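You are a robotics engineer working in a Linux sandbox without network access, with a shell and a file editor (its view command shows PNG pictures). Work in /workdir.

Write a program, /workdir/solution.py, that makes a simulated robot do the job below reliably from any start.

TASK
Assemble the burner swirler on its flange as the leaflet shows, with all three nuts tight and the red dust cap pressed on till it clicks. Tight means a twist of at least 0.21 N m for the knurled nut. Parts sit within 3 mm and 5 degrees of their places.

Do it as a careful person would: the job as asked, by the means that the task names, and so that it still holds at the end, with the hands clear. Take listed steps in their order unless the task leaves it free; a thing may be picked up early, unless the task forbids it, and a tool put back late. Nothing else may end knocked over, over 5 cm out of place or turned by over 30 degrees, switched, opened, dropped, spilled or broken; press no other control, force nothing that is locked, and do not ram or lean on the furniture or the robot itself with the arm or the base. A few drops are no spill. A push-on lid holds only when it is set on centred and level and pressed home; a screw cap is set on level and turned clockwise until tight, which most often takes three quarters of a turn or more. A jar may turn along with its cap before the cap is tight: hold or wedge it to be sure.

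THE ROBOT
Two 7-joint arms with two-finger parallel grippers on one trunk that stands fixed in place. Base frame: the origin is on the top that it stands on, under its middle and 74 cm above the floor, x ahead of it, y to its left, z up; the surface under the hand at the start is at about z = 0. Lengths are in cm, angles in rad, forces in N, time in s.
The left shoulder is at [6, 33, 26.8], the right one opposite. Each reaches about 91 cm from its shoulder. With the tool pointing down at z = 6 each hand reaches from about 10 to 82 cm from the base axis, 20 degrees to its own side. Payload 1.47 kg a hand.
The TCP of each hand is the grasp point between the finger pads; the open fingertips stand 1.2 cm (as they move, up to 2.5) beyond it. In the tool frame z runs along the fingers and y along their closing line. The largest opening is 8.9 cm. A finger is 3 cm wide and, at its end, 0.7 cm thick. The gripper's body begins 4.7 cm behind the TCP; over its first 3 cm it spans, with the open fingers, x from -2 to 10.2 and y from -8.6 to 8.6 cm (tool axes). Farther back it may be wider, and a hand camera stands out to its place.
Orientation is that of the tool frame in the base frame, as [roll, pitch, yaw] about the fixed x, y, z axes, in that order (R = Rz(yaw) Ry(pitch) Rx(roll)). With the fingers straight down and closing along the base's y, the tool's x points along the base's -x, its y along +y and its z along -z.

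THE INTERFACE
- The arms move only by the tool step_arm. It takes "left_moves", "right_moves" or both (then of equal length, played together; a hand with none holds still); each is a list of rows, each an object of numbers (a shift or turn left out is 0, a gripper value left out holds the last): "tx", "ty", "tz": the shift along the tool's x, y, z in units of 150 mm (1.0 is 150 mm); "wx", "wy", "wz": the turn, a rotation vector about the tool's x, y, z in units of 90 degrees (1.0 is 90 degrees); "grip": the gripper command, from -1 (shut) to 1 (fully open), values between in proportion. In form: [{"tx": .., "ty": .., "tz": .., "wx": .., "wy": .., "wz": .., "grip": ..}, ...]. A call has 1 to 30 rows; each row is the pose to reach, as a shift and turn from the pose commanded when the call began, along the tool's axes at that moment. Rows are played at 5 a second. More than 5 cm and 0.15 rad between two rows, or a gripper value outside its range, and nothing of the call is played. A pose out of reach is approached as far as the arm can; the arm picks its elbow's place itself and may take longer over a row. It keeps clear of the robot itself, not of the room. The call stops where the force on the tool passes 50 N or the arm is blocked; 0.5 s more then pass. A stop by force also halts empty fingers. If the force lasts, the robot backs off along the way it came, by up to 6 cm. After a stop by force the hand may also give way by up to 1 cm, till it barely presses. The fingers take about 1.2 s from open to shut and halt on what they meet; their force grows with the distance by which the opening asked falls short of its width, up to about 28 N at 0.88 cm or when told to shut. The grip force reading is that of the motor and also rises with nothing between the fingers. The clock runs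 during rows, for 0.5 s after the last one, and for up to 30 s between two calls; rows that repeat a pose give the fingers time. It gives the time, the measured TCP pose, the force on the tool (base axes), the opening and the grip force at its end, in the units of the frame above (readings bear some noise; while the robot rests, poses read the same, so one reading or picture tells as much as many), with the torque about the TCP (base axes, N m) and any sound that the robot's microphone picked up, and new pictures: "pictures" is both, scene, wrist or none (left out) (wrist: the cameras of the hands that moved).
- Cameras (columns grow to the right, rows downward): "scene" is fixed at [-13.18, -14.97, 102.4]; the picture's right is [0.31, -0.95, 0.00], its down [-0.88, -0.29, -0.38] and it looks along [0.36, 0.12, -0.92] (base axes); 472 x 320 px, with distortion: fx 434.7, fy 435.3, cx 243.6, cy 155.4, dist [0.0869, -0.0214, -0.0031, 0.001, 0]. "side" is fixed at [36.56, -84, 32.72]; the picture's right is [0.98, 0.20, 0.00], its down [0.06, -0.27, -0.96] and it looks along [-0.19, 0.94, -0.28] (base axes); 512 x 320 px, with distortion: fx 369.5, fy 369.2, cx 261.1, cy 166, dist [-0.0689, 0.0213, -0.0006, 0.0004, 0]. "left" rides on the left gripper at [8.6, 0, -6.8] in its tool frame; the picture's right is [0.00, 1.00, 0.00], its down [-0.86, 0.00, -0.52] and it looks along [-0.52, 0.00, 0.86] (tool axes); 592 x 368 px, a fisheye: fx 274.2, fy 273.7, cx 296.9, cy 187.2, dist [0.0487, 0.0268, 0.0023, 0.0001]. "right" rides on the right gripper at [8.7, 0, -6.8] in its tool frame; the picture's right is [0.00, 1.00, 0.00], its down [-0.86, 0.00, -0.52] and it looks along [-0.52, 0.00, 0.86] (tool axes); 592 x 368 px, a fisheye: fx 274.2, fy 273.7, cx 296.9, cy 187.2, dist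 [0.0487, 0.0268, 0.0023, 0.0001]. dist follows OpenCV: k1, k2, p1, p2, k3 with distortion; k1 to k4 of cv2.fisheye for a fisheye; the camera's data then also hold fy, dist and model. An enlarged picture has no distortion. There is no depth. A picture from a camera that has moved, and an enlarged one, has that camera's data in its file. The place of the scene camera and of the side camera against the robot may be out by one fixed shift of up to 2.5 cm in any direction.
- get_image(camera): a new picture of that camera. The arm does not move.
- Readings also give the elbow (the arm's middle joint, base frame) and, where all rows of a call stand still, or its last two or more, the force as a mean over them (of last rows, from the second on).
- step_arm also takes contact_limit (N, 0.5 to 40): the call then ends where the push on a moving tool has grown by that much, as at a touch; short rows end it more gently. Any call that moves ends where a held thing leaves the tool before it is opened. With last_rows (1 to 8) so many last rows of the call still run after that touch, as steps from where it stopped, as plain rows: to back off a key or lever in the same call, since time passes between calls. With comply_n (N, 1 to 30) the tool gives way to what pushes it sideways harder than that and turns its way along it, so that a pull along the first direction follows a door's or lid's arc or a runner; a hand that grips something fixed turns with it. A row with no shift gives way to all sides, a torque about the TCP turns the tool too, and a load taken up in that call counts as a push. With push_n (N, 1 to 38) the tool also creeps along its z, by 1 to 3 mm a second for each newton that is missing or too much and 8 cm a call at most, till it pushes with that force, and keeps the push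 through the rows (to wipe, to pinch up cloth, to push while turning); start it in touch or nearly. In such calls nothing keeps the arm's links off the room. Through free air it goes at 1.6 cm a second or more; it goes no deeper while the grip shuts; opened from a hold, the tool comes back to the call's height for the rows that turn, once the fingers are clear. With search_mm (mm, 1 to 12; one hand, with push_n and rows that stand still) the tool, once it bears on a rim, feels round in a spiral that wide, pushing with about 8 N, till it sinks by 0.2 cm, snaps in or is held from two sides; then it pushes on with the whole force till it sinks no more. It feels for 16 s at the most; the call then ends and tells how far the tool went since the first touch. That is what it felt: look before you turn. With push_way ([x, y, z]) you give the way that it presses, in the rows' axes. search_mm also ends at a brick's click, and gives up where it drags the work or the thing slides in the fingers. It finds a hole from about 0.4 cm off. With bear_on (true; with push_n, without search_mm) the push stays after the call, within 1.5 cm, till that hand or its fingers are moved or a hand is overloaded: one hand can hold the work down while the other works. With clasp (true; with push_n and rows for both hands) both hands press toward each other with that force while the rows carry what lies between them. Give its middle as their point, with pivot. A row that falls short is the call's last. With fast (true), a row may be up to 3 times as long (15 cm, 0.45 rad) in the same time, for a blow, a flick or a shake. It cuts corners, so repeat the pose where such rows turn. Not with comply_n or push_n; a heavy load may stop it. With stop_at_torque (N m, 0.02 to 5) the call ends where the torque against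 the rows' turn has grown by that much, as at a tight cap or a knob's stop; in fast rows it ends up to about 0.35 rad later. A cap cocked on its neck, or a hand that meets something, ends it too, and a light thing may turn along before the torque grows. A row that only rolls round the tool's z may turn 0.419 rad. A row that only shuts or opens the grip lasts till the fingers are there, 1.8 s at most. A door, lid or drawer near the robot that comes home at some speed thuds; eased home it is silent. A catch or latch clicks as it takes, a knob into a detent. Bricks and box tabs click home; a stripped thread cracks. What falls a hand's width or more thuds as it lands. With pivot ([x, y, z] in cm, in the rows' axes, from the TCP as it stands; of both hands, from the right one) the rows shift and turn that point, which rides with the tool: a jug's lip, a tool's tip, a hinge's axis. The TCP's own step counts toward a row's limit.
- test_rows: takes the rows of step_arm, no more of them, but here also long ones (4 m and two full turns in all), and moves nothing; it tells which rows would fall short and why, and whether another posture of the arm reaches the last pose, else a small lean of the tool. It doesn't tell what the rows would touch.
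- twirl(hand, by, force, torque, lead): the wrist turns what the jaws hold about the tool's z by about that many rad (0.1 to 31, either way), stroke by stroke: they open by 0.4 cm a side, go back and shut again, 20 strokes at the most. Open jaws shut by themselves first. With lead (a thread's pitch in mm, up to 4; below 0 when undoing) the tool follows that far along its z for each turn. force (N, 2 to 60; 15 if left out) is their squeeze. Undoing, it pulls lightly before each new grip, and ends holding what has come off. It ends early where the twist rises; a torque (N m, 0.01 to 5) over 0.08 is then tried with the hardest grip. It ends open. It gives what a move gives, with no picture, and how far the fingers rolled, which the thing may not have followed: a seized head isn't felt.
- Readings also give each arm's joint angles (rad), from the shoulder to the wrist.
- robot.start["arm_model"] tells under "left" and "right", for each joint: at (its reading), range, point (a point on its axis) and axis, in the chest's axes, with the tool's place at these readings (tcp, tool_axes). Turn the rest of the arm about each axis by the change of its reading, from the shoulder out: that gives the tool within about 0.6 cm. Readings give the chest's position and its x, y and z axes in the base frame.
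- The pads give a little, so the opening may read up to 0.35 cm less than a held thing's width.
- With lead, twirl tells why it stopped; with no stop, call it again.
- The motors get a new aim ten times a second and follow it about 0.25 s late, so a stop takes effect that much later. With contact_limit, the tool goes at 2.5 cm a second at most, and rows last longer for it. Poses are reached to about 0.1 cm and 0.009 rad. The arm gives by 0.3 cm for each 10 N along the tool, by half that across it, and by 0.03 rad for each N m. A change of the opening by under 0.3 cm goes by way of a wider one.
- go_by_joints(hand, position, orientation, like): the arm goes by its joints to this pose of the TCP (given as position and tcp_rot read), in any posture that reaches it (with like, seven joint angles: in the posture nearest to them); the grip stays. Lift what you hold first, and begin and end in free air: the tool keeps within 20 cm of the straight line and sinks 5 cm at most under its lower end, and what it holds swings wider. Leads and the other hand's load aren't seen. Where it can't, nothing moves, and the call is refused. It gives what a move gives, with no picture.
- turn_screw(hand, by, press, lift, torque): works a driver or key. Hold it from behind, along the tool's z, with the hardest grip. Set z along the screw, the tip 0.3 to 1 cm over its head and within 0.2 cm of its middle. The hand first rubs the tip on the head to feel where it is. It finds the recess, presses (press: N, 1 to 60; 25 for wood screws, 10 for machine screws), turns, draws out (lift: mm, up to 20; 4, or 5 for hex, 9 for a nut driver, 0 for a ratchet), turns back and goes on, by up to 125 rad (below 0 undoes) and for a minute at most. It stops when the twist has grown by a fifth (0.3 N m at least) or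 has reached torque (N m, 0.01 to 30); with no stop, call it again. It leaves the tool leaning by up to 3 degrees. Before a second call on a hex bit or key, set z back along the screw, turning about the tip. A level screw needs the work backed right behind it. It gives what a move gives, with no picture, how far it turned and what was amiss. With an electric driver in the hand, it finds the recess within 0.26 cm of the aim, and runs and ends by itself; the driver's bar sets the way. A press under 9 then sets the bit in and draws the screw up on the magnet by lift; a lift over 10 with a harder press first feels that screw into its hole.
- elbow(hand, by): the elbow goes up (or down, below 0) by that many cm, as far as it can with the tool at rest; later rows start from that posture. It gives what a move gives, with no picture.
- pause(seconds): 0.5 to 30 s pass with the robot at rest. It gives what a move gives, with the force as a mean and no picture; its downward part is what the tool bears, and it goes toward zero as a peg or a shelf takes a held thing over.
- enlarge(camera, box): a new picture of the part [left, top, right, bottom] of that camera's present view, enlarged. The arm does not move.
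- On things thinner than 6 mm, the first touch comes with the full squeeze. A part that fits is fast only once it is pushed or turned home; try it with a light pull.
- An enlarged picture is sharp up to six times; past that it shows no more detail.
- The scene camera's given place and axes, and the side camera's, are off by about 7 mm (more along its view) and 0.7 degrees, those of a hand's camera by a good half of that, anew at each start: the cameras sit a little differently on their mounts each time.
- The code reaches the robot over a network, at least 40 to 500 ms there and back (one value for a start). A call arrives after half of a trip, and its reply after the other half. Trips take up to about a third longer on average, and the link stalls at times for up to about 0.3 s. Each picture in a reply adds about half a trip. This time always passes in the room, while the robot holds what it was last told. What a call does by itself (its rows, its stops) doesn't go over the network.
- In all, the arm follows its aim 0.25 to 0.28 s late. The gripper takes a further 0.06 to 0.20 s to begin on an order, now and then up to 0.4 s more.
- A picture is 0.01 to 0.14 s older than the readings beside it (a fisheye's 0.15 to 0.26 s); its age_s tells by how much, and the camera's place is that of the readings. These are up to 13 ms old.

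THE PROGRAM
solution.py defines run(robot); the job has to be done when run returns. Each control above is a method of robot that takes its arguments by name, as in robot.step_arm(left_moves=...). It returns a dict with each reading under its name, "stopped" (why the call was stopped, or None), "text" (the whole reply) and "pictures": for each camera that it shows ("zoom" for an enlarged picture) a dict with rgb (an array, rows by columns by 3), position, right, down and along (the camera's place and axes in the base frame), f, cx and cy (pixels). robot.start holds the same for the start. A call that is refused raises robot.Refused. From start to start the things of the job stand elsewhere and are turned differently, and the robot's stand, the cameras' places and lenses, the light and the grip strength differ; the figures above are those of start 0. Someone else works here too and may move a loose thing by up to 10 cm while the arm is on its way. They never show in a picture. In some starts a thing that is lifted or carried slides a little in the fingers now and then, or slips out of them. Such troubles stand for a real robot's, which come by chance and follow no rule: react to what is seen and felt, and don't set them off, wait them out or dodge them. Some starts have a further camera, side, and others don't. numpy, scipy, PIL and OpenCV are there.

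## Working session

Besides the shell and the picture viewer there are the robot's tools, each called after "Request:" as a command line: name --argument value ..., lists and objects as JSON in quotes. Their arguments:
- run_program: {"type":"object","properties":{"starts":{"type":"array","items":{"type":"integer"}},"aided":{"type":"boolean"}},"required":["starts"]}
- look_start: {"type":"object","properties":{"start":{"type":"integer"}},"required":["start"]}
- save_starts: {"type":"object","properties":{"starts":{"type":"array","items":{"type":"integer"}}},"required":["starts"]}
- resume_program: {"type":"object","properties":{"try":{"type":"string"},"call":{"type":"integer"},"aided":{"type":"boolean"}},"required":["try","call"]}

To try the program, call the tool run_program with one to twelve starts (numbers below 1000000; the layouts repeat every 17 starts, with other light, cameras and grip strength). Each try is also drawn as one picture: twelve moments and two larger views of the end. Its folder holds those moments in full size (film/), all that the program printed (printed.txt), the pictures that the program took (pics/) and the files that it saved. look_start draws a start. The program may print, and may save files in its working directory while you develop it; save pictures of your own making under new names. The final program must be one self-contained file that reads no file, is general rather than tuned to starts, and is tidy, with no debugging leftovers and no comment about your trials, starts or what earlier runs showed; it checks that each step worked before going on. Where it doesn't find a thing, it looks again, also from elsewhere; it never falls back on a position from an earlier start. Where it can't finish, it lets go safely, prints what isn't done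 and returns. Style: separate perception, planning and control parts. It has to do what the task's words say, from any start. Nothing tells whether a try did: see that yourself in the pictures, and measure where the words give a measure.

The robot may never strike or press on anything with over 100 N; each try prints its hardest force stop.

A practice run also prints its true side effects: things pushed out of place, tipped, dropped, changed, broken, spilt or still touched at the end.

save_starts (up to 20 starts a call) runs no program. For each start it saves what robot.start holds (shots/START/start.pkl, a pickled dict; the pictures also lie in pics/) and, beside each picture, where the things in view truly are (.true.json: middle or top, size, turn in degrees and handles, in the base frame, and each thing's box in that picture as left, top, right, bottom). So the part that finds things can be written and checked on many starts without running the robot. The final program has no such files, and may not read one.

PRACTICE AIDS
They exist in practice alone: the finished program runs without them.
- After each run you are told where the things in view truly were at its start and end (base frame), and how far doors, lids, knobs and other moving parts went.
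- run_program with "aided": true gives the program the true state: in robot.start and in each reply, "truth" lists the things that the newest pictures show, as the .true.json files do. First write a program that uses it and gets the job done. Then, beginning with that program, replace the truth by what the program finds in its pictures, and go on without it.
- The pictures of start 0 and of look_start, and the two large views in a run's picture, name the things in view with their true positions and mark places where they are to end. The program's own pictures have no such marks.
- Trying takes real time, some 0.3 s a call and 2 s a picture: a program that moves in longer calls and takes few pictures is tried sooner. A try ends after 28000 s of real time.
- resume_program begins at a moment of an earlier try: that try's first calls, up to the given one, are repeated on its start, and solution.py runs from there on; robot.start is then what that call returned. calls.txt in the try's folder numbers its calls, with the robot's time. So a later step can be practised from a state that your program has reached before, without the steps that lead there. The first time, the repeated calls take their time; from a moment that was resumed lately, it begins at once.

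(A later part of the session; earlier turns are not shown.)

```bash
cd /workdir; cat src/37_regrasps.py src/40_control.py
```

```text
# ======================================================================
# Planning: taking a part up as it lies and setting it down, so that it can be taken properly
# ======================================================================

PITCHES = np.radians(np.arange(-35, 71, 7.5))   # the tilts of the tool that keep the hand off the table


def closing_lines(kind, T):
    """The directions in a part's frame along which the fingers can close on it."""
    if kind is VANE:
        return [*np.eye(3), *-np.eye(3)]
    return list(polar(1, np.arctan2(T[2, 1], T[2, 0]) + np.arange(16) * PI / 8))


def grasps_on(kind, T, line, pitch):
    """Poses of the tool, in its frame, that close along a line on a part at T; and how far within the pads they hold it."""
    width, closing = kind.width_along(line), T[:3, :3] @ line
    way = way_up(closing)
    level = np.cross(way, closing)
    R = np.stack([level, closing, -way], 1) @ about(1, pitch)
    tips = apply(T, kind.height / 2 * UP) + np.array([a * level + h * way for a in span(2.7, 0.3) for h in span(2.4, 0.3)])
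    lowest = 0.08 + 1.5 * abs(R[2, 0]) + (width + kind.play + 1.4) / 2 * abs(closing[2])
    tips = np.unique((tips + np.maximum(lowest - tips[:, 2:], 0) / way[2] * way).round(3), axis=0)
    x, _, z = np.moveaxis((apply(T, kind.core()) - tips[:, None]) @ R, -1, 0)
    bites = np.min([1.5 - np.abs(x), -z, z + 3.5], 0).max(1)
    firm = bites > (0.22 if kind is VANE else 0.4)
    return np.array([inverse(T) @ pose(tip - fingertips(width) * R[:, 2], R) for tip in tips[firm]]), bites[firm]


def rests(kind, line):
    """The poses in which a part can be let go on the table with a closing line level, each with its angle off upright."""
    first = UP if abs(line[2]) < 0.7 else np.array([1.0, 0, 0])
    rights_itself = kind in (CONE, NUT, CAP)
    found = []
    for angle in np.radians([0] if kind is COVER else [0, 90, 180, 270] + [15, -15] * rights_itself):
        R = about(1, angle) @ np.array([np.cross(first, line), -line, first])
        off = min(lean_of(R), PI - lean_of(R)) if kind.reversible else lean_of(R)
        found.append((off, pose((*-R[:2, 2] * kind.height / 2, -(kind.shape.points @ R[2]).min()), R)))
    return sorted(found, key=lambda rest: rest[0])


def pitch_of(T):
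    return np.arctan2(T[..., 2, 0], -T[..., 2, 2])


def strain(pitch):
    """The cost of working with the tool tilted."""
    return 2.5 * (pitch - 0.2) ** 2


def shortfall(tools, opening):
    """How far the table keeps the hand from coming down to each of a stack of tool poses."""
    balls, pitch = hand_balls(opening), pitch_of(tools)
    heights = tools[..., 2, 3:] + tools[..., 2, :3] @ balls[:, :3].T - balls[:, 3] - 0.3 * (balls[:, 3] > 1)
    return np.where((pitch > PITCHES[0] - 0.1) & (pitch < PITCHES[-1] + 0.1), np.maximum(0.08 - heights.min(-1), 0), 9)


def free_places(hand, kind):
    """Points of the table with room all round, at which a hand works with ease; the best first."""
    rig, room = hand.rig, hand.rig.room
    cells = apply(room.table, [(x, y, 0) for x in np.arange(9, room.size[0] - 8, 3.0) for y in np.arange(9, room.size[1] - 8, 3.0)])
    gaps = np.min([room.distance(cells) - 4]
                  + [thing.kind.footprint(apply(inverse(thing.T), cells)) - 2 * (thing.kind.height > 3.5) for thing in room.things]
                  + [foot.kind.footprint(cells - foot.T[:3, 3]) - 9 for foot in rig.feet], 0) - kind.size()
    cost = (np.abs(np.linalg.norm((cells - hand.arm.shoulder)[:, :2], axis=1) - 42) / 6 - np.minimum(gaps, 9)
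            + np.maximum(15 - cells[:, 0], 0) / 2)
    return cells[gaps > 1.5][np.argsort(cost[gaps > 1.5])]


def plan_laying(hand, load, rest):
    """The visit that sets a part down on a free place in the pose rest; one that lies can be stood up from there."""
    kind, grasp = load.kind, inverse(load.T)
    planner = hand.planner(kind.width_along(grasp[:3, 1]) + RELEASE, load)
    places = np.array([standing(x, y, 0, yaw) @ rest for x, y, _ in free_places(hand, kind)[:60] for yaw in np.arange(12) * PI / 6])
    if not len(places):
        return None
    tools = places @ grasp
    clearance = np.minimum(planner.hand_clearance(tools[:, :3, :3], tools[:, :3, 3]), planner.AMPLE)
    visits = []
    for T in places[np.argsort(-clearance, kind="stable")[:(clearance > 1).sum()][:240]]:
        visit = plan_visit(hand, planner, Spot(Thing(kind, T)), [pose()], grasp, kind.size() + 6)
        stand_up = pose(T[:3, 3] * [1, 1, 0] + 3.5 * UP, pointing_down(np.arctan2(T[1, 2], T[0, 2]), PITCHES[1]))
        if visit and (abs(T[2, 2]) > 0.5 or hand.planner(5.0).reach([stand_up], hand.joints())):
            visits.append(visit)
        if len(visits) > 11:
            break
    return cheapest(visits)


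def plan_set_down(hand, load):
    """The visit that sets a held part down on the table as near to upright as its hold allows."""
    kind, grasp = load.kind, inverse(load.T)
    line = np.eye(3)[np.abs(grasp[:3, 1]).argmax()] * np.sign(grasp[:3, 1]) if kind is VANE else unit(grasp[:3, 1] * [1, 1, 0])
    for off, rest in rests(kind, line):
        gap = shortfall(rest @ grasp, kind.width_along(line) + RELEASE)
        if gap < 0.3 + 0.4 * (off > 1) and (visit := plan_laying(hand, load, raised(rest, gap))):
            return visit
    raise NoWay(f"the {hand.name} hand finds no place to set the {kind.name} down")


def holds_for_regrasp(hand, kind, spot):
    """For each way to close on a part and to set it down after: (cost, grasp, rest, how far the part stands up between the fingers)."""
    T = spot.pose()
    for line in closing_lines(kind, T):
        way, width = way_up(T[:3, :3] @ line), kind.width_along(line)
        planner = hand.planner(width + kind.play, touched=hand.rig.room.at(spot))
        for pitch in PITCHES if way[2] > 0.65 else ():
            grasps, bites = grasps_on(kind, T, line, pitch)
            if not len(grasps):
                continue
            tools = T @ grasps
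            clearance = np.max([np.min([planner.hand_clearance(tools[:, :3, :3], tools[:, :3, 3] + h * off) for h in (0, 1, 2.5)], 0)
                                for off in ways_off(tools[0])], 0)
            costs = 1.5 / bites + np.maximum(planner.AMPLE - clearance, 0) ** 2 + strain(pitch)
            for off, rest in rests(kind, line):
                gaps = shortfall(rest @ grasps, width + RELEASE)
                usable = np.flatnonzero((clearance > 0.3) & (gaps < 0.01 + 0.45 * (off > 1)))
                if len(usable):
                    best = usable[(costs + 8 * gaps)[usable].argmin()]
                    corners = apply(tools[best], [(x, 0, fingertips(width)) for x in (-1.5, 1.5)])
                    yield (16 * off + costs[best] + 8 * gaps[best] + strain(pitch_of(rest @ grasps[best])), grasps[best],
                           raised(rest, gaps[best]), (apply(T, kind.shape.points) @ way).max() - (corners @ way).min())


def plan_regrasp(hands, kind, spot):
    """The visit that takes a part up so that it can be set down nearest to upright; None if there is none."""
    holds = sorted(((*hold, hand) for hand in hands for hold in holds_for_regrasp(hand, kind, spot)), key=lambda hold: hold[0])
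    best, lowest, layings = None, np.inf, {}
    for cost, grasp, rest, depth, hand in holds:
        if cost + 1 > lowest:
            break
        planner = hand.planner(kind.width_along(grasp[:3, 1]) + kind.play, touched=hand.rig.room.at(spot))
        pick = plan_visit(hand, planner, spot, [pose()], grasp, depth + 5, loose=True)
        if pick and cost + pick.cost < lowest:
            alike = (hand, round(lean_of(rest) / 0.2), round(pitch_of(rest @ grasp) / 0.13))
            if alike not in layings:
                layings[alike] = plan_laying(hand, Thing(kind, inverse(grasp)), rest)
            if layings[alike] and cost + pick.cost + layings[alike].cost < lowest:
                best, lowest = pick, cost + pick.cost + layings[alike].cost
    return best


# ======================================================================
# Control: one hand's moves, readings and pictures
# ======================================================================

class Rig:
    """The robot, its newest readings, and its two hands."""

    def __init__(self, robot):
        self.robot, self.readings = robot, robot.start
        self.clicked = False    # whether a snap has been heard
        self.room = Room()
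        self.hands = [Hand(self, name) for name in HANDS]
        self.feet = [Thing(POLE_FOOT, pose())] + [Thing(ARM_FOOT, standing(*h.arm.shoulder[:2])) for h in self.hands]

    def call(self, control, **arguments):
        try:
            reply = getattr(self.robot, control)(**arguments)
        except self.robot.Refused as refusal:
            raise Refusal(f"{control} was refused: {refusal}") from None
        if "clock" in reply and "left_position" in reply:
            self.readings = reply
        self.clicked |= "snap" in str(reply.get("heard"))
        return reply


class Hand:
    def __init__(self, rig, name):
        start = rig.robot.start
        self.rig, self.name = rig, name
        self.arm = Arm(start["arm_model"][name], start["chest position"])
        self.aim = self.tool()          # the pose last commanded
        self.camera = Camera(start["pictures"][name], self.aim)
        self.load = None                # the Thing that it holds, with its pose in the tool's frame
        self.trail = []                 # the last postures that it travelled through
        self.shunned = []               # postures that have failed with the part at hand
        self.resting = False
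        self.still = True

    def reading(self, name):
        return np.array(self.rig.readings[f"{self.name}_{name}"], float)

    def tool(self):
        return pose(self.reading("position"), Rotation.from_euler("xyz", self.reading("tcp_rot")).as_matrix())

    def joints(self):
        return self.reading("joint angles")

    def opening(self):
        return float(self.reading("opening"))

    def holds(self, width):
        """Whether the fingers stand as far apart as a part is wide."""
        return -0.38 < self.opening() - width < 0.3

    def load_width(self):
        return self.load.kind.width_along(self.load.T[1, :3])

    def other(self):
        return next(hand for hand in self.rig.hands if hand is not self)

    def balls(self, q=None):
        return body_balls(self.arm, self.joints() if q is None else q, self.opening())

    def planner(self, opening=None, load=None, touched=(), alone=True):
        """alone: the other arm is taken to make way, which it does once the room is mapped."""
        room, other, load = self.rig.room, self.other(), load or self.load
        return Planner(self.arm, room, other.arm.core if alone and room.mapped() else other.balls(),
                       self.opening() if opening is None else opening, load and load.solid().corners(), touched, self.shunned)

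    # ---- moves

    def travel(self, q):
        """Goes to the posture q, once the other arm has made way for it there and a little lower."""
        there = self.balls(q)
        if self.rig.room.mapped():
            self.other().make_way(np.vstack([there, there - [0, 0, 8, 0], self.balls((q + self.joints()) / 2)]))
        self.resting = False
        try:
            self.follow_route(q)
        except NoWay:
            self.shunned.append(q)
            raise

    def make_way(self, needed):
        own = body_balls(self.arm, self.joints(), self.opening(), column=False)
        if not self.resting or ball_gaps(own[None, :, :3], own[:, 3], needed)[0] < 6:
            rest = plan_rest(self.planner(alone=False), self.joints(), needed)
            if np.abs(rest - self.joints()).max() > 0.1:
                self.follow_route(rest)
            self.resting = True

    def follow_route(self, q):
        """Goes by the joints, round what is in the way, to the posture q."""
        planner, barred, here = self.planner(alone=False), set(), self.joints()
        for _ in range(5):
            try:
                for corner in planner.route(here, q, self.trail, barred):
                    self.trail = self.trail[-7:] + [here]
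                    for goal in planner.pieces(here, corner):
                        self.swing(goal)
                        here = goal
                return
            except Refusal:
                barred.add((tuple(here), tuple(corner)))
        raise NoWay(f"the {self.name} arm refuses that posture")

    def swing(self, q):
        """Goes straight, by the joints, to the posture q."""
        T = self.arm.tool(q)
        reply = self.rig.call("go_by_joints", hand=self.name, position=T[:3, 3].tolist(), like=q.tolist(),
                              orientation=Rotation.from_matrix(T[:3, :3]).as_euler("xyz").tolist())
        self.aim, self.still = self.tool() if reply["stopped"] else T, False
        self.check_load(reply)
        if reply["stopped"]:
            raise Failed(f"the {self.name} arm was stopped: {reply['stopped']}")

    def visit(self, T):
        """Travels to a pose if it can be reached; returns whether it can."""
        option = self.planner().reach([T], self.joints())
        if not option:
            return False
        try:
            self.travel(option.q)
        except NoWay:
            return False
        return True

    def rows(self, T, step, turn=0.14):
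        way = inverse(self.aim) @ T
        shift, spin = way[:3, 3], Rotation.from_matrix(way[:3, :3]).as_rotvec()
        count = int(max(1, np.ceil(np.linalg.norm(shift) / step), np.ceil(np.linalg.norm(spin) / turn)))
        return [row(shift * i / count, spin * i / count) for i in range(1, count + 1)]

    def play(self, rows, **options):
        self.still = False
        reply = self.rig.call("step_arm", **{f"{self.name}_moves": rows}, **options)
        self.check_load(reply)
        return reply

    def check_load(self, reply):
        if self.load and ("left the tool" in str(reply["stopped"]) or self.opening() < self.load_width() - 0.38):
            load, self.load, self.aim = self.load, None, self.tool()
            raise Lost(load.kind, self.aim @ load.T)

    def move(self, T, step=3.0, **options):
        """Goes straight to T; returns whether it got there without a stop."""
        rows = self.rows(T, step)
        if len(rows) > 30:
            way = inverse(self.aim) @ T
            half = self.aim @ twist(np.r_[way[:3, 3], Rotation.from_matrix(way[:3, :3]).as_rotvec()] / 2)
            return self.move(half, step, **options) and self.move(T, step, **options)
        stopped = self.play(rows, **options)["stopped"]
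        here = self.tool()
        if stopped and "row's line" in stopped:
            way = unit(T[:3, 3] - self.aim[:3, 3])
            self.aim = pose(self.aim[:3, 3] + way * (way @ (here - self.aim)[:3, 3]), here[:3, :3])
        elif stopped or np.linalg.norm((here - T)[:3, 3]) > 0.7:
            self.aim = here
        else:
            self.aim = T
            return True
        return False

    def lift(self, height, step=3.0, way=UP, **options):
        """Goes straight up, or down for a height below 0."""
        return self.move(moved(self.aim, height * way), step, **options)

    def roll(self, angle, step=0.41, sink=0.0, **options):
        """Rolls the tool clockwise in rows of about step rad, going along its z by a little; returns the stop, if any."""
        count = int(max(1, np.ceil(abs(angle) / step - 1e-6), np.ceil(abs(sink) / 0.12)))
        shares = np.arange(1, count + 1) / count
        stopped = self.play([row((0, 0, sink * share), (0, 0, angle * share)) for share in shares], **options)["stopped"]
        self.aim = self.tool() if stopped else self.aim @ standing(0, 0, sink, angle)
        return stopped

    def centre(self, T, tolerance, way=UP):
        """Works off what the tool is off the line that leads along way through T."""
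        for _ in range(2):
            self.settle()
            miss = (T - self.tool())[:3, 3] + self.height_over(T, way) * way
            if np.linalg.norm(miss) < tolerance:
                break
            self.move(pose(self.aim[:3, 3] + (1 if np.linalg.norm(miss) > 0.2 else 0.7) * miss, T[:3, :3]), 1.0)

    def feel_in(self, width, force):
        """Feels round in a spiral of that width in mm till what it holds sinks, and then pushes it down."""
        self.play([row()] * 3, push_n=force, search_mm=width, push_way=(-self.aim[2, :3]).tolist())
        self.aim = self.tool()

    def height_over(self, T, way=UP):
        return (self.tool() - T)[:3, 3] @ way

    def grip(self, opening):
        self.play([{"grip": float(np.clip(opening / 4.45 - 1, -1, 1))}])

    def settle(self):
        if not self.still:
            self.rig.call("pause", seconds=0.5)
            self.still = True

    # ---- pictures

    def screens(self, thing):
        """All that may hide a thing from the camera."""
        others = [other for other in self.rig.room.things + self.rig.feet if other is not thing and apart(other.T, thing.T) < 30]
        solids = sum((other.solid() for other in others), Shape())
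        return solids + self.load.solid().at(self.tool()) if self.load and self.load is not thing else solids

    def look(self, points=None):
        """A view of all that the camera sees, or an enlarged one round points."""
        self.settle()
        lens, tool = self.camera.lens, self.tool()
        if points is None:
            picture = self.rig.call("get_image", camera=self.name)["pictures"][self.name]
        else:
            pixels = np.clip(lens.project(apply(inverse(tool @ self.camera.mount), points)), 0, lens.size)
            half = np.clip(np.ptp(pixels, axis=0).max() / 2 + 8, 50, lens.size.min() / 2)
            middle = np.clip((pixels.min(0) + pixels.max(0)) / 2, half, lens.size - half)
            box = [int(round(edge)) for edge in (*(middle - half), *(middle + half))]
            picture = self.rig.call("enlarge", camera=self.name, box=box)["pictures"]["zoom"]
        return View(picture, self.camera, tool, self.opening(), np.vstack([pole_balls(), self.balls(), self.other().balls()]))


def row(shift=(0, 0, 0), spin=(0, 0, 0)):
    return dict(zip(("tx", "ty", "tz", "wx", "wy", "wz"), [*map(float, np.divide(shift, 15)), *map(float, np.divide(spin, PI / 2))]))
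```

```bash
cd /workdir; cat src/60_skills.py src/70_job.py
```

```text
# ======================================================================
# Control: taking, fitting, tightening and pressing
# ======================================================================

CLEAR = 0.5         # the share of a thing's edges that a picture must show
PITCH = 0.125       # of the studs' thread
NUT_RUN = 0.85      # how far a nut goes down from where it is set on
TIGHT = 0.23        # N m, with a margin for the reading's noise


def reach_of(kind):
    """The radius that a close picture of a part has to take in."""
    return np.linalg.norm(kind.shape.points[:, :2], axis=1).max() + 0.5


def sight(hand, spot, close, also=()):
    """Corrects the pose of a spot's thing from a picture of all of it, or from a close one of the spot.

    also: further points that the picture is to show."""
    thing, kind = spot.thing, spot.thing.kind
    covered = hand.load and hand.load.kind is COVER
    local = close and kind in (FLANGE, RACK) and not covered
    frame = frame_round(spot.pose(), 4.3, 3.0) if local else frame_round(thing.T, reach_of(kind) + 0.7 * (not close), kind.height)
    view = hand.look(np.vstack([frame, *also]))
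    if hand.load:
        sight_load(hand, view)
    reach = 0.35 if close else 1.0
    turn = 0.0 if local or not kind.period else 0.03 if covered else min(reach / kind.radius, 0.15)
    T, quality = locate(view, thing.shape(), thing.T, reach, turn, hand.screens(thing), spot.place[:3, 3] + 2 * UP if local else None)
    if quality < CLEAR:
        raise Missing(thing)
    thing.T = T


def sight_load(hand, view):
    """Corrects the pose of the held part, which may have slid, tipped or turned in the fingers."""
    load, kind = hand.load, hand.load.kind
    T = view.tool @ load.T
    if kind is COVER:
        T = T @ standing(0, 0, 0, wrap(yaw_of(locate(view, kind.shape, T, 0.6, 0.3)[0]) - yaw_of(T)))
    T, quality = locate_freely(view, kind.shape, T, (-1.6, 0.45), 0.05)
    if quality < CLEAR:
        raise BadHold(f"the {kind.name} does not show clearly in the fingers")
    load.T = inverse(view.tool) @ T


def come_down(visit, opening):
    """Brings the open fingers round a part, with one look from over it and one from just above; returns whether they got there."""
    hand, spot, way = visit.hand, visit.spot, visit.way
    hand.grip(opening)
    hand.travel(visit.q)
    sight(hand, spot, close=False)
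    if not hand.move(visit.tool(visit.rise - 4), 0.6, contact_limit=6):
        hand.shunned.append(visit.q)
        raise Missing(spot.thing)
    sight(hand, spot, close=True)
    hand.centre(visit.tool(), 0.11, way)
    hand.lift(-hand.height_over(visit.tool(), way), 0.35, way, contact_limit=5)
    return hand.height_over(visit.tool(), way) < 0.3


def take(visit, kind):
    """Grips a part, sees how it lies in the fingers while it still stands, and lifts it."""
    hand, spot = visit.hand, visit.spot
    width = kind.width_along((visit.turn @ visit.grasp)[:3, 1])
    there = come_down(visit, width + kind.play)
    if there:
        hand.grip(0)
    hand.rig.room.remove(spot)
    if not (there and hand.holds(width)):
        hand.shunned.append(visit.q)
        hand.grip(width + kind.play)
        hand.lift(visit.rise, 1.0, visit.way)
        raise Lost(kind, spot.pose())
    expected = inverse(hand.tool()) @ spot.pose()
    expected[1, 3] -= apply(expected, kind.height / 2 * UP)[1]
    view = hand.look(frame_round(hand.tool() @ expected, reach_of(kind), kind.height))
    T, quality = locate(view, kind.shape, view.tool @ expected, 0.25, 0.03 * bool(kind.period))
    hand.load = Thing(kind, inverse(view.tool) @ T if quality > CLEAR else expected)
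    if not hand.lift(1.5, 0.5, visit.way, contact_limit=18):
        let_go(hand, visit.rise)
        raise Lost(kind, spot.pose())
    hand.lift(visit.rise - 1.5, way=visit.way)


def let_go(hand, rise):
    opening, hand.load = hand.load_width() + RELEASE, None
    hand.grip(opening)
    hand.lift(rise)


def set_down(hand):
    """Sets the held part on a free place of the table, as near to upright as may be; returns it as it was meant to rest."""
    kind = hand.load.kind
    for _ in range(4):
        visit = plan_set_down(hand, hand.load)
        hand.travel(visit.q)
        with suppress(BadHold):
            sight_load(hand, hand.look(frame_round(hand.tool() @ hand.load.T, reach_of(kind) + 0.5, kind.height)))
        visit.grasp = inverse(hand.load.T)
        if shortfall(visit.tool(), hand.opening()) > 0.3:
            continue
        hand.move(visit.tool(2.0), 0.6, contact_limit=5)
        hand.lift(-hand.height_over(visit.tool()) - 1.0, 0.12, contact_limit=3)
        if hand.height_over(visit.tool()) < 1.7:
            let_go(hand, visit.rise)
            return visit.spot.thing
        hand.shunned.append(visit.q)
        hand.lift(visit.rise - hand.height_over(visit.tool()))
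    raise Failed(f"the {kind.name} could not be set down")


def line_up(hand, visit, close):
    """Corrects a visit from one picture of the held part and its seat."""
    kind = hand.load.kind
    sight(hand, visit.spot, close, [frame_round(hand.tool() @ hand.load.T, reach_of(kind), kind.height)])
    visit.grasp = inverse(hand.load.T)


def push_home(hand, visit):
    """Lowers the held part onto its seat, feeling round for it where it catches; returns whether it got there."""
    def home():
        hand.settle()
        return hand.height_over(visit.tool()) < 0.18

    hand.lift(-hand.height_over(visit.tool()) - 0.1, 0.2, contact_limit=5)
    for width in (2, 4):
        if home():
            return True
        hand.feel_in(width, 18 if hand.load.kind is CAP else 9)
    return home()


def put(hand, seats):
    """Fits the held part to one of seats, lets it go and checks it; returns that seat."""
    kind = hand.load.kind
    visit = plan_put(hand, hand.load, seats)
    if not visit:
        raise BadHold(f"the {hand.name} hand cannot bring the {kind.name} to its place")
    hand.travel(visit.q)
    line_up(hand, visit, close=False)
    for _ in range(4):
        hand.move(visit.tool(kind.entry + 0.6), 0.6, contact_limit=6)
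        line_up(hand, visit, close=True)
        hand.centre(visit.tool(), 0.06)
        if push_home(hand, visit):
            break
        hand.lift(kind.entry + 0.6 - hand.height_over(visit.tool()), 0.3)
    else:
        hand.lift(visit.rise - kind.entry - 0.6)
        raise BadHold(f"the {kind.name} does not go into its place")
    let_go(hand, visit.rise)
    check_seated(hand, visit.spot, kind)
    return visit.spot


def check_seated(hand, spot, kind):
    """Checks that a part stands at a spot of the flange: in one picture or, in doubt, from all round. Only then it counts as there."""
    flange, expected = spot.thing, Thing(kind, spot.pose())

    def in_place(thing):
        miss = thing.middle() - expected.middle()
        return np.hypot(*miss[:2]) < 0.3 and abs(miss[2] + 0.1) < 0.45 and lean_of(thing.T) < 0.1

    flange.carries = [(held, at) for held, at in flange.carries if held is not kind or apart(at, spot.place) > 0.1]
    view = hand.look(frame_round(expected.T, reach_of(kind) + 0.3, kind.height))
    T, quality = locate_freely(view, kind.shape, expected.T, (-0.3, 1.25), 0.15, flange.solid())
    if quality < CLEAR or not in_place(Thing(kind, T)):
        hand.grip(8.9)
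        found = examine(hand.rig, kind, expected.middle())
        if not found:
            raise Lost(kind, expected.T)
        if not in_place(found):
            raise Askew(found)
    flange.carries.append((kind, spot.place))


def tighten(rig, spot):
    """Runs a nut down its stud, stroke by stroke, and tightens it till it bears the twist that is asked for."""
    visit, roll = plan_strokes(rig.hands, spot)
    hand = visit.hand
    if not come_down(visit, NUT.width + RELEASE):
        raise Failed("the fingers do not get round the nut")
    hand.lift(0.1 - NUT_RUN, 0.3)
    middle = visit.tool(0.1 - NUT_RUN)

    def stroke(angle, step, torque=None):
        """Returns whether the nut stood that torque."""
        hand.roll(-roll - wrap(yaw_of(middle) - yaw_of(hand.aim)), sink=hand.aim[2, 3] - middle[2, 3])
        hand.centre(pose(middle[:3, 3], hand.aim[:3, :3]), 0.14)
        hand.grip(0)
        if not hand.holds(NUT.width):
            hand.grip(NUT.width + RELEASE)
            hand.lift(visit.rise)
            check_seated(hand, Spot(spot.thing, raised(spot.place, -0.35)), NUT)
            raise Failed("the nut is not between the fingers")
        limit = {"stop_at_torque": torque + max(0.0, -float(hand.reading("moment")[2]))} if torque else {}
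        stopped = hand.roll(angle, step, 0.04 + PITCH * angle / (2 * PI), **limit)
        hand.grip(NUT.width + RELEASE)
        return "torque" in str(stopped)

    for _ in range(int(1.5 * PI * NUT_RUN / PITCH / roll)):
        if stroke(2 * roll, 0.41, 0.12):
            break
    else:
        raise Failed("the nut turns without coming tight")
    for _ in range(6):
        for _ in range(2):
            stroke(min(2 * roll, 1.64), 0.41)
        if stroke(0.6, 0.025, TIGHT):
            break
    else:
        raise Failed("the nut does not bear the twist that is asked for")
    hand.roll(-wrap(yaw_of(middle) - yaw_of(hand.aim)))
    hand.lift(visit.rise)
    check_seated(hand, Spot(spot.thing, raised(spot.place, -NUT_RUN)), NUT)


def press_cap(rig, spot):
    """Presses the cap home with the shut fingertips, harder each time till its click has been heard."""
    visit = plan_press(rig.hands, spot)
    hand = visit.hand
    hand.grip(0)
    hand.travel(visit.q)
    sight(hand, spot, close=False)
    for force in (25, 32, 39):
        hand.move(visit.tool(1.5), 0.6, contact_limit=6)
        hand.lift(-hand.height_over(visit.tool()) - 1.6, 0.1, contact_limit=force)
        hand.settle()
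        hand.lift(1.5 - hand.height_over(visit.tool()))
        if rig.clicked:
            break
    hand.lift(visit.rise - 1.5)
    check_seated(hand, spot, CAP)
    if not rig.clicked:
        raise Failed("the dust cap has not clicked")


# ======================================================================
# The job
# ======================================================================

AWKWARD = 5.5   # the cost of a visit above which it pays to move the part to a better place first
TRIES = 14      # takings and looks again, for one part


def back_off(hand):
    """Takes a hand that is down among the parts straight up, clear of them."""
    if not hand.load and hand.opening() < 8 and hand.reading("finger_force") > 5:
        hand.grip(hand.opening() + RELEASE)
    if hand.aim[2, 3] < OVER_FLANGE + 3:
        hand.lift(min(OVER_FLANGE + 4 - hand.aim[2, 3], 7), 1.5)


def find_part(rig, kind, near):
    for hand in rig.hands:
        if not hand.load and hand.opening() < 8:
            hand.grip(8.9)
    part = Thing(kind, near)
    search(rig, part)
    rig.room.things.append(part)


def stand_aside(hand):
    """Sets the held part down on the table and sees how it has come to rest."""
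    laid = set_down(hand)
    hand.grip(8.9)
    found = examine(hand.rig, laid.kind, laid.middle())
    if not found:
        raise Lost(laid.kind, laid.T)
    hand.rig.room.things.append(found)


def recover(rig, trouble):
    """Clears the way for another try, and brings what is known of the room up to date."""
    print(f"Trying again: {trouble}.")
    for hand in rig.hands:
        back_off(hand)
    if isinstance(trouble, Missing):
        find_again(rig, trouble.thing)
    elif isinstance(trouble, Lost):
        find_part(rig, trouble.kind, trouble.T)
    elif isinstance(trouble, Askew):
        rig.room.things.append(trouble.thing)
    elif isinstance(trouble, BadHold):
        stand_aside(next(hand for hand in rig.hands if hand.load))


def fetch(rig, kind, seats):
    """Takes a part as it is to be fitted or, where that cannot be, sets it upright in a better place."""
    if not rig.room.supplies(kind):
        find_part(rig, kind, seats[0].pose())
    for spots in rig.room.supplies(kind):
        direct = plan_transfer(rig.hands, kind, spots, seats)
        if not direct or direct.cost > AWKWARD:
            regrasp = next(filter(None, (plan_regrasp(rig.hands, kind, spot) for spot in spots)), None)
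            if regrasp and (not direct or regrasp.cost < direct.cost - 2):
                take(regrasp, kind)
                return stand_aside(regrasp.hand)
        if direct:
            return take(direct, kind)
    for hand in rig.hands:
        hand.shunned = []
    raise Missing(rig.room.supplies(kind)[0][0].thing)


def fit_one(rig, kind, seats):
    """Fits one part to one of seats, and fastens it."""
    trouble, seat, rig.clicked = None, None, False
    for hand in rig.hands:
        hand.shunned = []
    for _ in range(TRIES):
        try:
            if trouble:
                recover(rig, trouble)
                trouble = None
            if not seat and not any(hand.load for hand in rig.hands):
                fetch(rig, kind, seats)
            for hand in rig.hands:
                if hand.load:
                    seat = put(hand, seats)
            if seat:
                if kind is NUT:
                    tighten(rig, seat)
                if kind is CAP:
                    press_cap(rig, seat)
                return
        except Failed as failure:
            trouble = failure
            if isinstance(trouble, (Lost, Askew)):
                seat = None
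    raise Failed(f"a {kind.name} could not be fitted" + f" ({trouble})" * bool(trouble))


def assemble(rig):
    for kind in STEPS:
        while seats := rig.room.free_seats(kind):
            fit_one(rig, kind, seats)


def clear_hands(rig):
    """Sets down what is still held, and takes both hands away from the work."""
    for hand in rig.hands:
        with suppress(Failed):
            back_off(hand)
            if hand.load:
                set_down(hand)
    for flange in rig.room.of_kind(FLANGE):
        for hand in rig.hands:
            with suppress(Failed):
                hand.make_way(np.array([[*flange.T[:3, 3] + z * UP, 12] for z in (5, 15)]))


def run(robot):
    rig = Rig(robot)
    try:
        survey(rig)
        assemble(rig)
    except Failed as trouble:
        left = [kind.name for kind in STEPS if rig.room.free_seats(kind) or not rig.room.of_kind(FLANGE)]
        print(f"Not done: {trouble}. Still to be fitted: {', '.join(left) or 'nothing'}.")
    clear_hands(rig)
```

```bash
cd /workdir; cat src/50_survey_moves.py src/27_loose.py
```

```text
# ======================================================================
# Control: looking round
# ======================================================================

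# Places close to the robot and high over the table from which each hand looks first, and its turns there.
LOOKOUTS = {"right": ((18, -14, 36), (135, 45, -45, -135)), "left": ((30, 30, 36), (-135, -45, 45, 135))}


def frame_round(T, radius, height):
    return apply(T, (circle(radius, 0, 12) + circle(radius, height, 12)).points)


def draw_in(hand):
    """Lifts the hand and brings it toward its shoulder, which is safe before anything is known of the room."""
    foot = hand.arm.shoulder * [1, 1, 0]
    out = (hand.aim[:3, 3] - foot) * [1, 1, 0]
    hand.move(raised(hand.aim, 36 - hand.aim[2, 3]), 4.5)
    hand.move(moved(hand.aim, -out * max(0, 1 - 30 / np.linalg.norm(out))), 4.5)


def circle_round(hand, position, turns, points=None):
    """Views from one place, with the camera turned by each of turns (degrees) from the way the arm reaches."""
    azimuth = np.arctan2(*(position - hand.arm.shoulder)[1::-1])
    return [hand.look(points) for turn in turns if hand.visit(pose(position, pointing_down(azimuth + np.radians(turn))))]


def look_round(rig):
    views = []
    for hand in rig.hands[::-1]:
        own = [] if hand.load else circle_round(hand, np.array(LOOKOUTS[hand.name][0], float), LOOKOUTS[hand.name][1])
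        hand.camera.blue = hand.camera.blue or table_blueness(own)
        views += own
    return views


def calibrate_hand(hand, flange):
    """Finds how the hand's camera sits on its mount, from views of the flange."""
    frame = apply(flange.T, (circle(10.4, 0) + circle(9.2, 7)).points)
    views = circle_round(hand, flange.T[:3, 3] + 30 * UP, (-120, 0, 120), frame)
    views += circle_round(hand, flange.T[:3, 3] + 16 * UP, (135, 45, -45, -135), frame)
    if len(views) < 3:
        raise Failed(f"the {hand.name} hand cannot look at the flange from enough sides")
    for reach in (1.8, 0.3):
        flange.T, quality = calibrate(hand.camera, views, FLANGE, flange.T, reach)
    if quality < 0.7:
        raise Failed(f"the {hand.name} camera does not show the flange clearly")


def look_further(rig, views, count):
    """Adds up to count views of those parts of the table that the views so far show poorly."""
    room = rig.room
    screens = sum((foot.solid() for foot in rig.feet), room.fixtures)
    for _ in range(count):
        points, lacking = TopView(views, room.table, room.size, 0.6, room.fixtures).wanting(screens)
        ranked = [(gain, T, hand) for hand in rig.hands if not hand.load
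                  for gain, T in rank_viewpoints(hand.camera, hand.arm, points, lacking, screens) if gain > 25]
        for _, T, hand in sorted(ranked, key=lambda entry: -entry[0]):
            if hand.visit(T):
                views.append(hand.look())
                break
        else:
            return


def survey(rig):
    """Maps the room, calibrates both cameras and finds the things of the job."""
    for hand in rig.hands:
        draw_in(hand)
    views = look_round(rig)
    rig.room, top = map_room(views, rig.feet, KIT[:1])
    if not rig.room.things:
        raise Failed("the flange was not found")
    flange = rig.room.things[0]
    for hand in rig.hands:
        calibrate_hand(hand, flange)
    rig.room, top = map_room(views, rig.feet, [], [flange])
    look_further(rig, views, 5)
    rig.room, top = map_room(views, rig.feet, KIT[1:], [flange])
    for thing in rig.room.things[1:]:
        if thing.kind is RACK:
            thing.carries = [(VANE, pocket) for pocket in POCKETS]
        if thing.kind.period:
            top.orient(thing)


def views_round(rig, point, distance, frame=None):
    """Views of a point from up to four sides, with the TCP about that far from it."""
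    hands = sorted((hand for hand in rig.hands if not hand.load), key=lambda hand: np.linalg.norm(point - hand.arm.shoulder))
    views = []
    for sector in np.radians([135, 45, -45, -135]):
        options = []
        for order, hand in enumerate(hands):
            azimuth = np.arctan2(*(point - hand.arm.shoulder)[1::-1])
            planner = hand.planner()
            for turn, tilt, extra in product((0, 0.5, -0.5), (0, -0.3, -0.55), (0, 7)):
                R = pointing_down(azimuth + sector + turn, tilt)
                T = pose(point - (distance + extra) * R[:, 2], R)
                reach = planner.in_sight(point, (T @ hand.camera.mount)[:3, 3]) and planner.reach([T], hand.joints())
                if reach:
                    options.append((reach.cost + 3 * order + abs(turn) - 4 * tilt + 0.3 * extra, T, hand))
        for _, T, hand in sorted(options, key=lambda option: option[0])[:4]:
            if hand.visit(T):
                views.append(hand.look(frame))
                break
    return views


def known_shape(rig):
    return sum((thing.solid() for thing in rig.room.things + rig.feet), Shape())


def examine(rig, kind, middle):
    """Looks closely for a part that the room does not list, within a few cm of a point; returns it as it lies, or None."""
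    size = kind.size()
    views = views_round(rig, middle, 9 + 1.8 * size, frame_round(pose(middle - 1.5 * UP), size + 2.8, 3))
    if len(views) < 2:
        return None
    seats = [raised(seat.pose(), height) for seat in rig.room.free_seats(kind) if apart(seat.pose(), pose(middle)) < size + 1.5
             for height in (-0.8, 0, 0.8)]
    T, quality = locate_anyhow(views, kind, middle, 2.2 + 0.25 * size, known_shape(rig), seats)
    return Thing(kind, come_to_rest(kind, T)) if quality > 0.82 else None


def search(rig, thing):
    """Corrects the pose of a thing that the room does not list: looks round where it was, and then all over the table."""
    room, kind, near, views, tried = rig.room, thing.kind, thing.middle(), [], []
    for look in (lambda: views.extend(views_round(rig, near * [1, 1, 0], 24)),
                 lambda: views.extend(look_round(rig)), lambda: look_further(rig, views, 5)):
        look()
        if not views:
            continue
        top = TopView(views, room.table, room.size, 0.3, room.fixtures)
        upright = [] if kind is VANE else top.find(kind, 1, room.things + rig.feet)
        if kind in (FLANGE, RACK):
            if upright:
                thing.T = upright[0].T if kind.oblong else pose(upright[0].T[:3, 3], thing.T[:3, :3])
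                return top.orient(thing)
            continue
        below = [Thing(kind, seat.pose()) for seat in room.free_seats(kind) if apart(seat.pose(), pose(near)) < 1.5]
        places = chain((other.middle() for other in upright + below), likely_places(views, room, kind, known_shape(rig), near))
        for place in islice((place for place in places if all(np.linalg.norm(place - other) > 1.5 for other in tried)), 5):
            tried.append(place)
            if found := examine(rig, kind, place):
                thing.T = found.T
                return
    raise Failed(f"the {kind.name} was not found")


def find_again(rig, thing):
    """Finds a thing that is no longer where it was."""
    rig.room.things.remove(thing)
    try:
        search(rig, thing)
    finally:
        rig.room.things.append(thing)


# ======================================================================
# Perception of a part that has fallen: it may lie anywhere, any way round
# ======================================================================

def fill(mask, view, points, value):
    if view.shows(points).any():
        cv2.fillConvexPoly(mask, cv2.convexHull(view.pixels(points).astype(np.float32)).round().astype(np.int32), value)


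def covered_by(view, shape, plates=True):
    """Where a picture shows a shape's solids; without plates, not the inside of their large, flat tops."""
    mask = np.zeros(view.rgb.shape[:2], np.uint8)
    solids = [(M, circle(r, 0, 32).points, h) for M, r, h in shape.drums]
    solids += [(M, oblong(*2 * half[:2], 0, 0.2).points, half[2]) for M, half in shape.blocks]
    for M, rim, h in sorted(solids, key=lambda solid: solid[0][2, 3] + solid[2]):
        top = apply(M, rim + h * UP)
        fill(mask, view, np.vstack([top, apply(M, rim - h * UP)]), 1)
        if not plates and np.abs(rim[:, :2]).max(0).min() > 4 and h < 1:
            fill(mask, view, top - 0.2 * unit(top - top.mean(0)), 0)
    return cv2.dilate(mask, cv2.getStructuringElement(cv2.MORPH_ELLIPSE, (7, 7))) > 0


def new_edges(view, known, blur, rest=0.0):
    """The grain of a picture's clear edges, of which only the share rest is left where known things account for them."""
    grain = view.grain(blur)
    return grain * (grain ** 2).sum(2, keepdims=True) * np.where(covered_by(view, known, False), rest, 1).astype(np.float32)[..., None]


def likely_places(views, room, kind, known, near):
    """Points at which several wide views show something that the known shape does not account for, likeliest first."""
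    cells = np.stack(np.meshgrid(*[np.arange(0, length, 0.7) for length in room.size], np.arange(0.4, 8.5, 0.8)), -1)
    cells = apply(room.table, cells[(cells[..., 2] < 2.7) | (known.distance(apply(room.table, cells[:, :, :1])) < 2)])
    cells = cells[(known.distance(cells) > 0.1) & (room.distance(cells) > -0.6)]
    total, count = np.zeros(len(cells)), np.zeros(len(cells))
    for view in views:
        free = unscreened(view) & ~covered_by(view, view.fingers)
        strength = np.linalg.norm(new_edges(view, known, 0.8, 0.1), axis=2) * free
        blur = 0.45 * kind.size() * view.lens.focal[0] / view.eye()[2, 3]
        shown = view.shows(cells)
        shown[shown] = ~room.fixtures.hides(cells[shown], view.eye()[:3, 3])
        strength, seen = sample(cv2.GaussianBlur(np.dstack([strength, free]).astype(np.float32), (0, 0), blur), view.pixels(cells[shown])).T
        total[shown] += seen ** 2 * np.log(strength + 0.003)
        count[shown] += seen ** 2
    score = np.exp((total + 0.7 * np.log(0.005)) / (count + 0.7))
    score /= 1 + (np.linalg.norm((cells - near)[:, :2], axis=1) / 20) ** 2
    while score.max() > 0.004:
        best = cells[score.argmax()]
        yield best
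        score[np.linalg.norm((cells - best)[:, :2], axis=1) < kind.size() + 1] = 0


def attitudes(kind):
    """Rotations that cover the ways in which a part can come to rest."""
    step = min(0.26 if kind.period else 0.2, 0.7 / kind.size())
    steepest = 0.3 if kind is COVER else PI / 2 if kind.reversible else PI
    for lean in np.linspace(0, steepest, int(steepest / step) + 1):
        for azimuth in np.linspace(0, 2 * PI, max(1, int(2 * PI * np.sin(lean) / step)), endpoint=False):
            for spin in np.arange(0, kind.period or step, step):
                yield about(2, azimuth) @ about(1, lean) @ about(2, spin - azimuth)


def rough_poses(views, kind, middle, reach, known):
    """Poses, best first, of a part whose middle is within a few cm of middle, from close views."""
    cell = np.clip(0.08 * kind.size(), 0.12, 0.3)
    half = int(1.25 * kind.size() / cell) + 1
    cells = middle + np.stack(np.meshgrid(*[span(reach, 1.1 * cell)] * 3), -1).reshape(-1, 3)
    cells = cells[(cells[:, 2] > 0) & (known.distance(cells) > 0.1)]
    maps = []
    for view in views:
        scale = cell * view.lens.focal[0] / np.linalg.norm(view.eye()[:3, 3] - middle)
        grain = cv2.GaussianBlur(new_edges(view, known, max(0.7, 0.12 * scale), 0.3), (0, 0), 0.7 * scale)
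        grain = cv2.resize(grain, None, fx=1 / scale, fy=1 / scale, interpolation=cv2.INTER_AREA)
        grain /= np.linalg.norm(grain, axis=2, keepdims=True) + 0.1
        index = np.clip((view.pixels(cells) / scale).astype(int), 0, np.array(grain.shape[1::-1]) - 1)
        maps.append((view, scale, np.pad(grain, ((half, half), (half, half), (0, 0))), index[:, 1], index[:, 0]))
    ranked = []
    for R in attitudes(kind):
        T, scores = pose(middle - R @ (kind.height / 2 * UP), R), 0
        for view, scale, grain, rows, columns in maps:
            pixels, normals = Outline(view, kind.shape, T).project(inverse(view.eye()) @ T)
            spots = np.clip(((pixels - view.pixels(middle)) / scale).round().astype(int) + half, 0, 2 * half)
            template = np.zeros((2 * half + 1, 2 * half + 1, 2), np.float32)
            np.add.at(template, (spots[:, 1], spots[:, 0]), doubled(normals))
            length = np.linalg.norm(template, axis=2, keepdims=True)
            template /= np.maximum(length, 1) * (np.minimum(length, 1).sum() + 10)
            scores = scores + cv2.matchTemplate(grain, template, cv2.TM_CCORR)[rows, columns]
        scores[cells[:, 2] - middle[2] + apply(T, kind.shape.points)[:, 2].min() < -0.5] = 0
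        ranked.append((scores.max(), moved(T, cells[scores.argmax()] - middle)))
    return [T for _, T in sorted(ranked, key=lambda entry: -entry[0])]


def settle_pose(views, kind, T, known):
    """A part's pose near T that fits close views; and which points of its outlines then lie on an edge."""
    for reaches in ((16, 12, 9), (9, 7, 5, 4)):
        pivot = pose(apply(T, kind.height / 2 * UP))

        def placed(x):
            return pivot @ twist(x) @ inverse(pivot) @ T

        x, hits = align([Outline(view, kind.shape, T, known) for view in views],
                        lambda x, outline: inverse(outline.view.eye()) @ placed(x), [0.4] * 3 + [0.2] * 3, reaches)
        T = placed(x)
    return T, np.concatenate(hits)


def locate_anyhow(views, kind, middle, reach, known, seats=()):
    """The pose of a part whose middle is within a few cm of middle, and the share of its edges that close views show.

    seats: poses to be tried besides, in which it may enclose something known."""
    known, body = known.near(middle), kind.shape.corners()

    def depth(T):
        points = apply(T, body)
        return -min(known.distance(points).min(), points[:, 2].min())

    starts = [T for T in rough_poses(views, kind, middle, reach, known)[:80] if depth(T) < 0.75][:16]
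    fits = [(T, hits) for T, hits in (settle_pose(views, kind, start, known) for start in starts)
            if depth(T) < 0.5 and known.distance(apply(T, kind.height / 2 * UP)) > 0.1]
    fits += [settle_pose(views, kind, seat, known) for seat in seats]
    T, hits = max((fit for fit in fits if len(fit[1]) > 15 * len(views)), key=lambda fit: (fit[1] - 0.5).sum(),
                  default=(pose(middle), np.zeros(1)))
    if kind.reversible and T[2, 2] < 0:
        T = T @ pose(kind.height * UP, about(0, PI))
    return T, hits.mean()


def come_to_rest(kind, T):
    """A pose that is all but square to the table, or all but on it, made quite so."""
    up = unit(np.where(np.abs(T[2, :3]) < 0.15 / kind.size(), 0, T[2, :3]))
    pivot = pose(apply(T, kind.height / 2 * UP))
    T = pivot @ twist([0, 0, 0, *np.cross(T[:3, :3] @ up, UP)]) @ inverse(pivot) @ T
    lowest = apply(T, kind.shape.points)[:, 2].min()
    return raised(T, -lowest) if lowest < 0.25 else T
```

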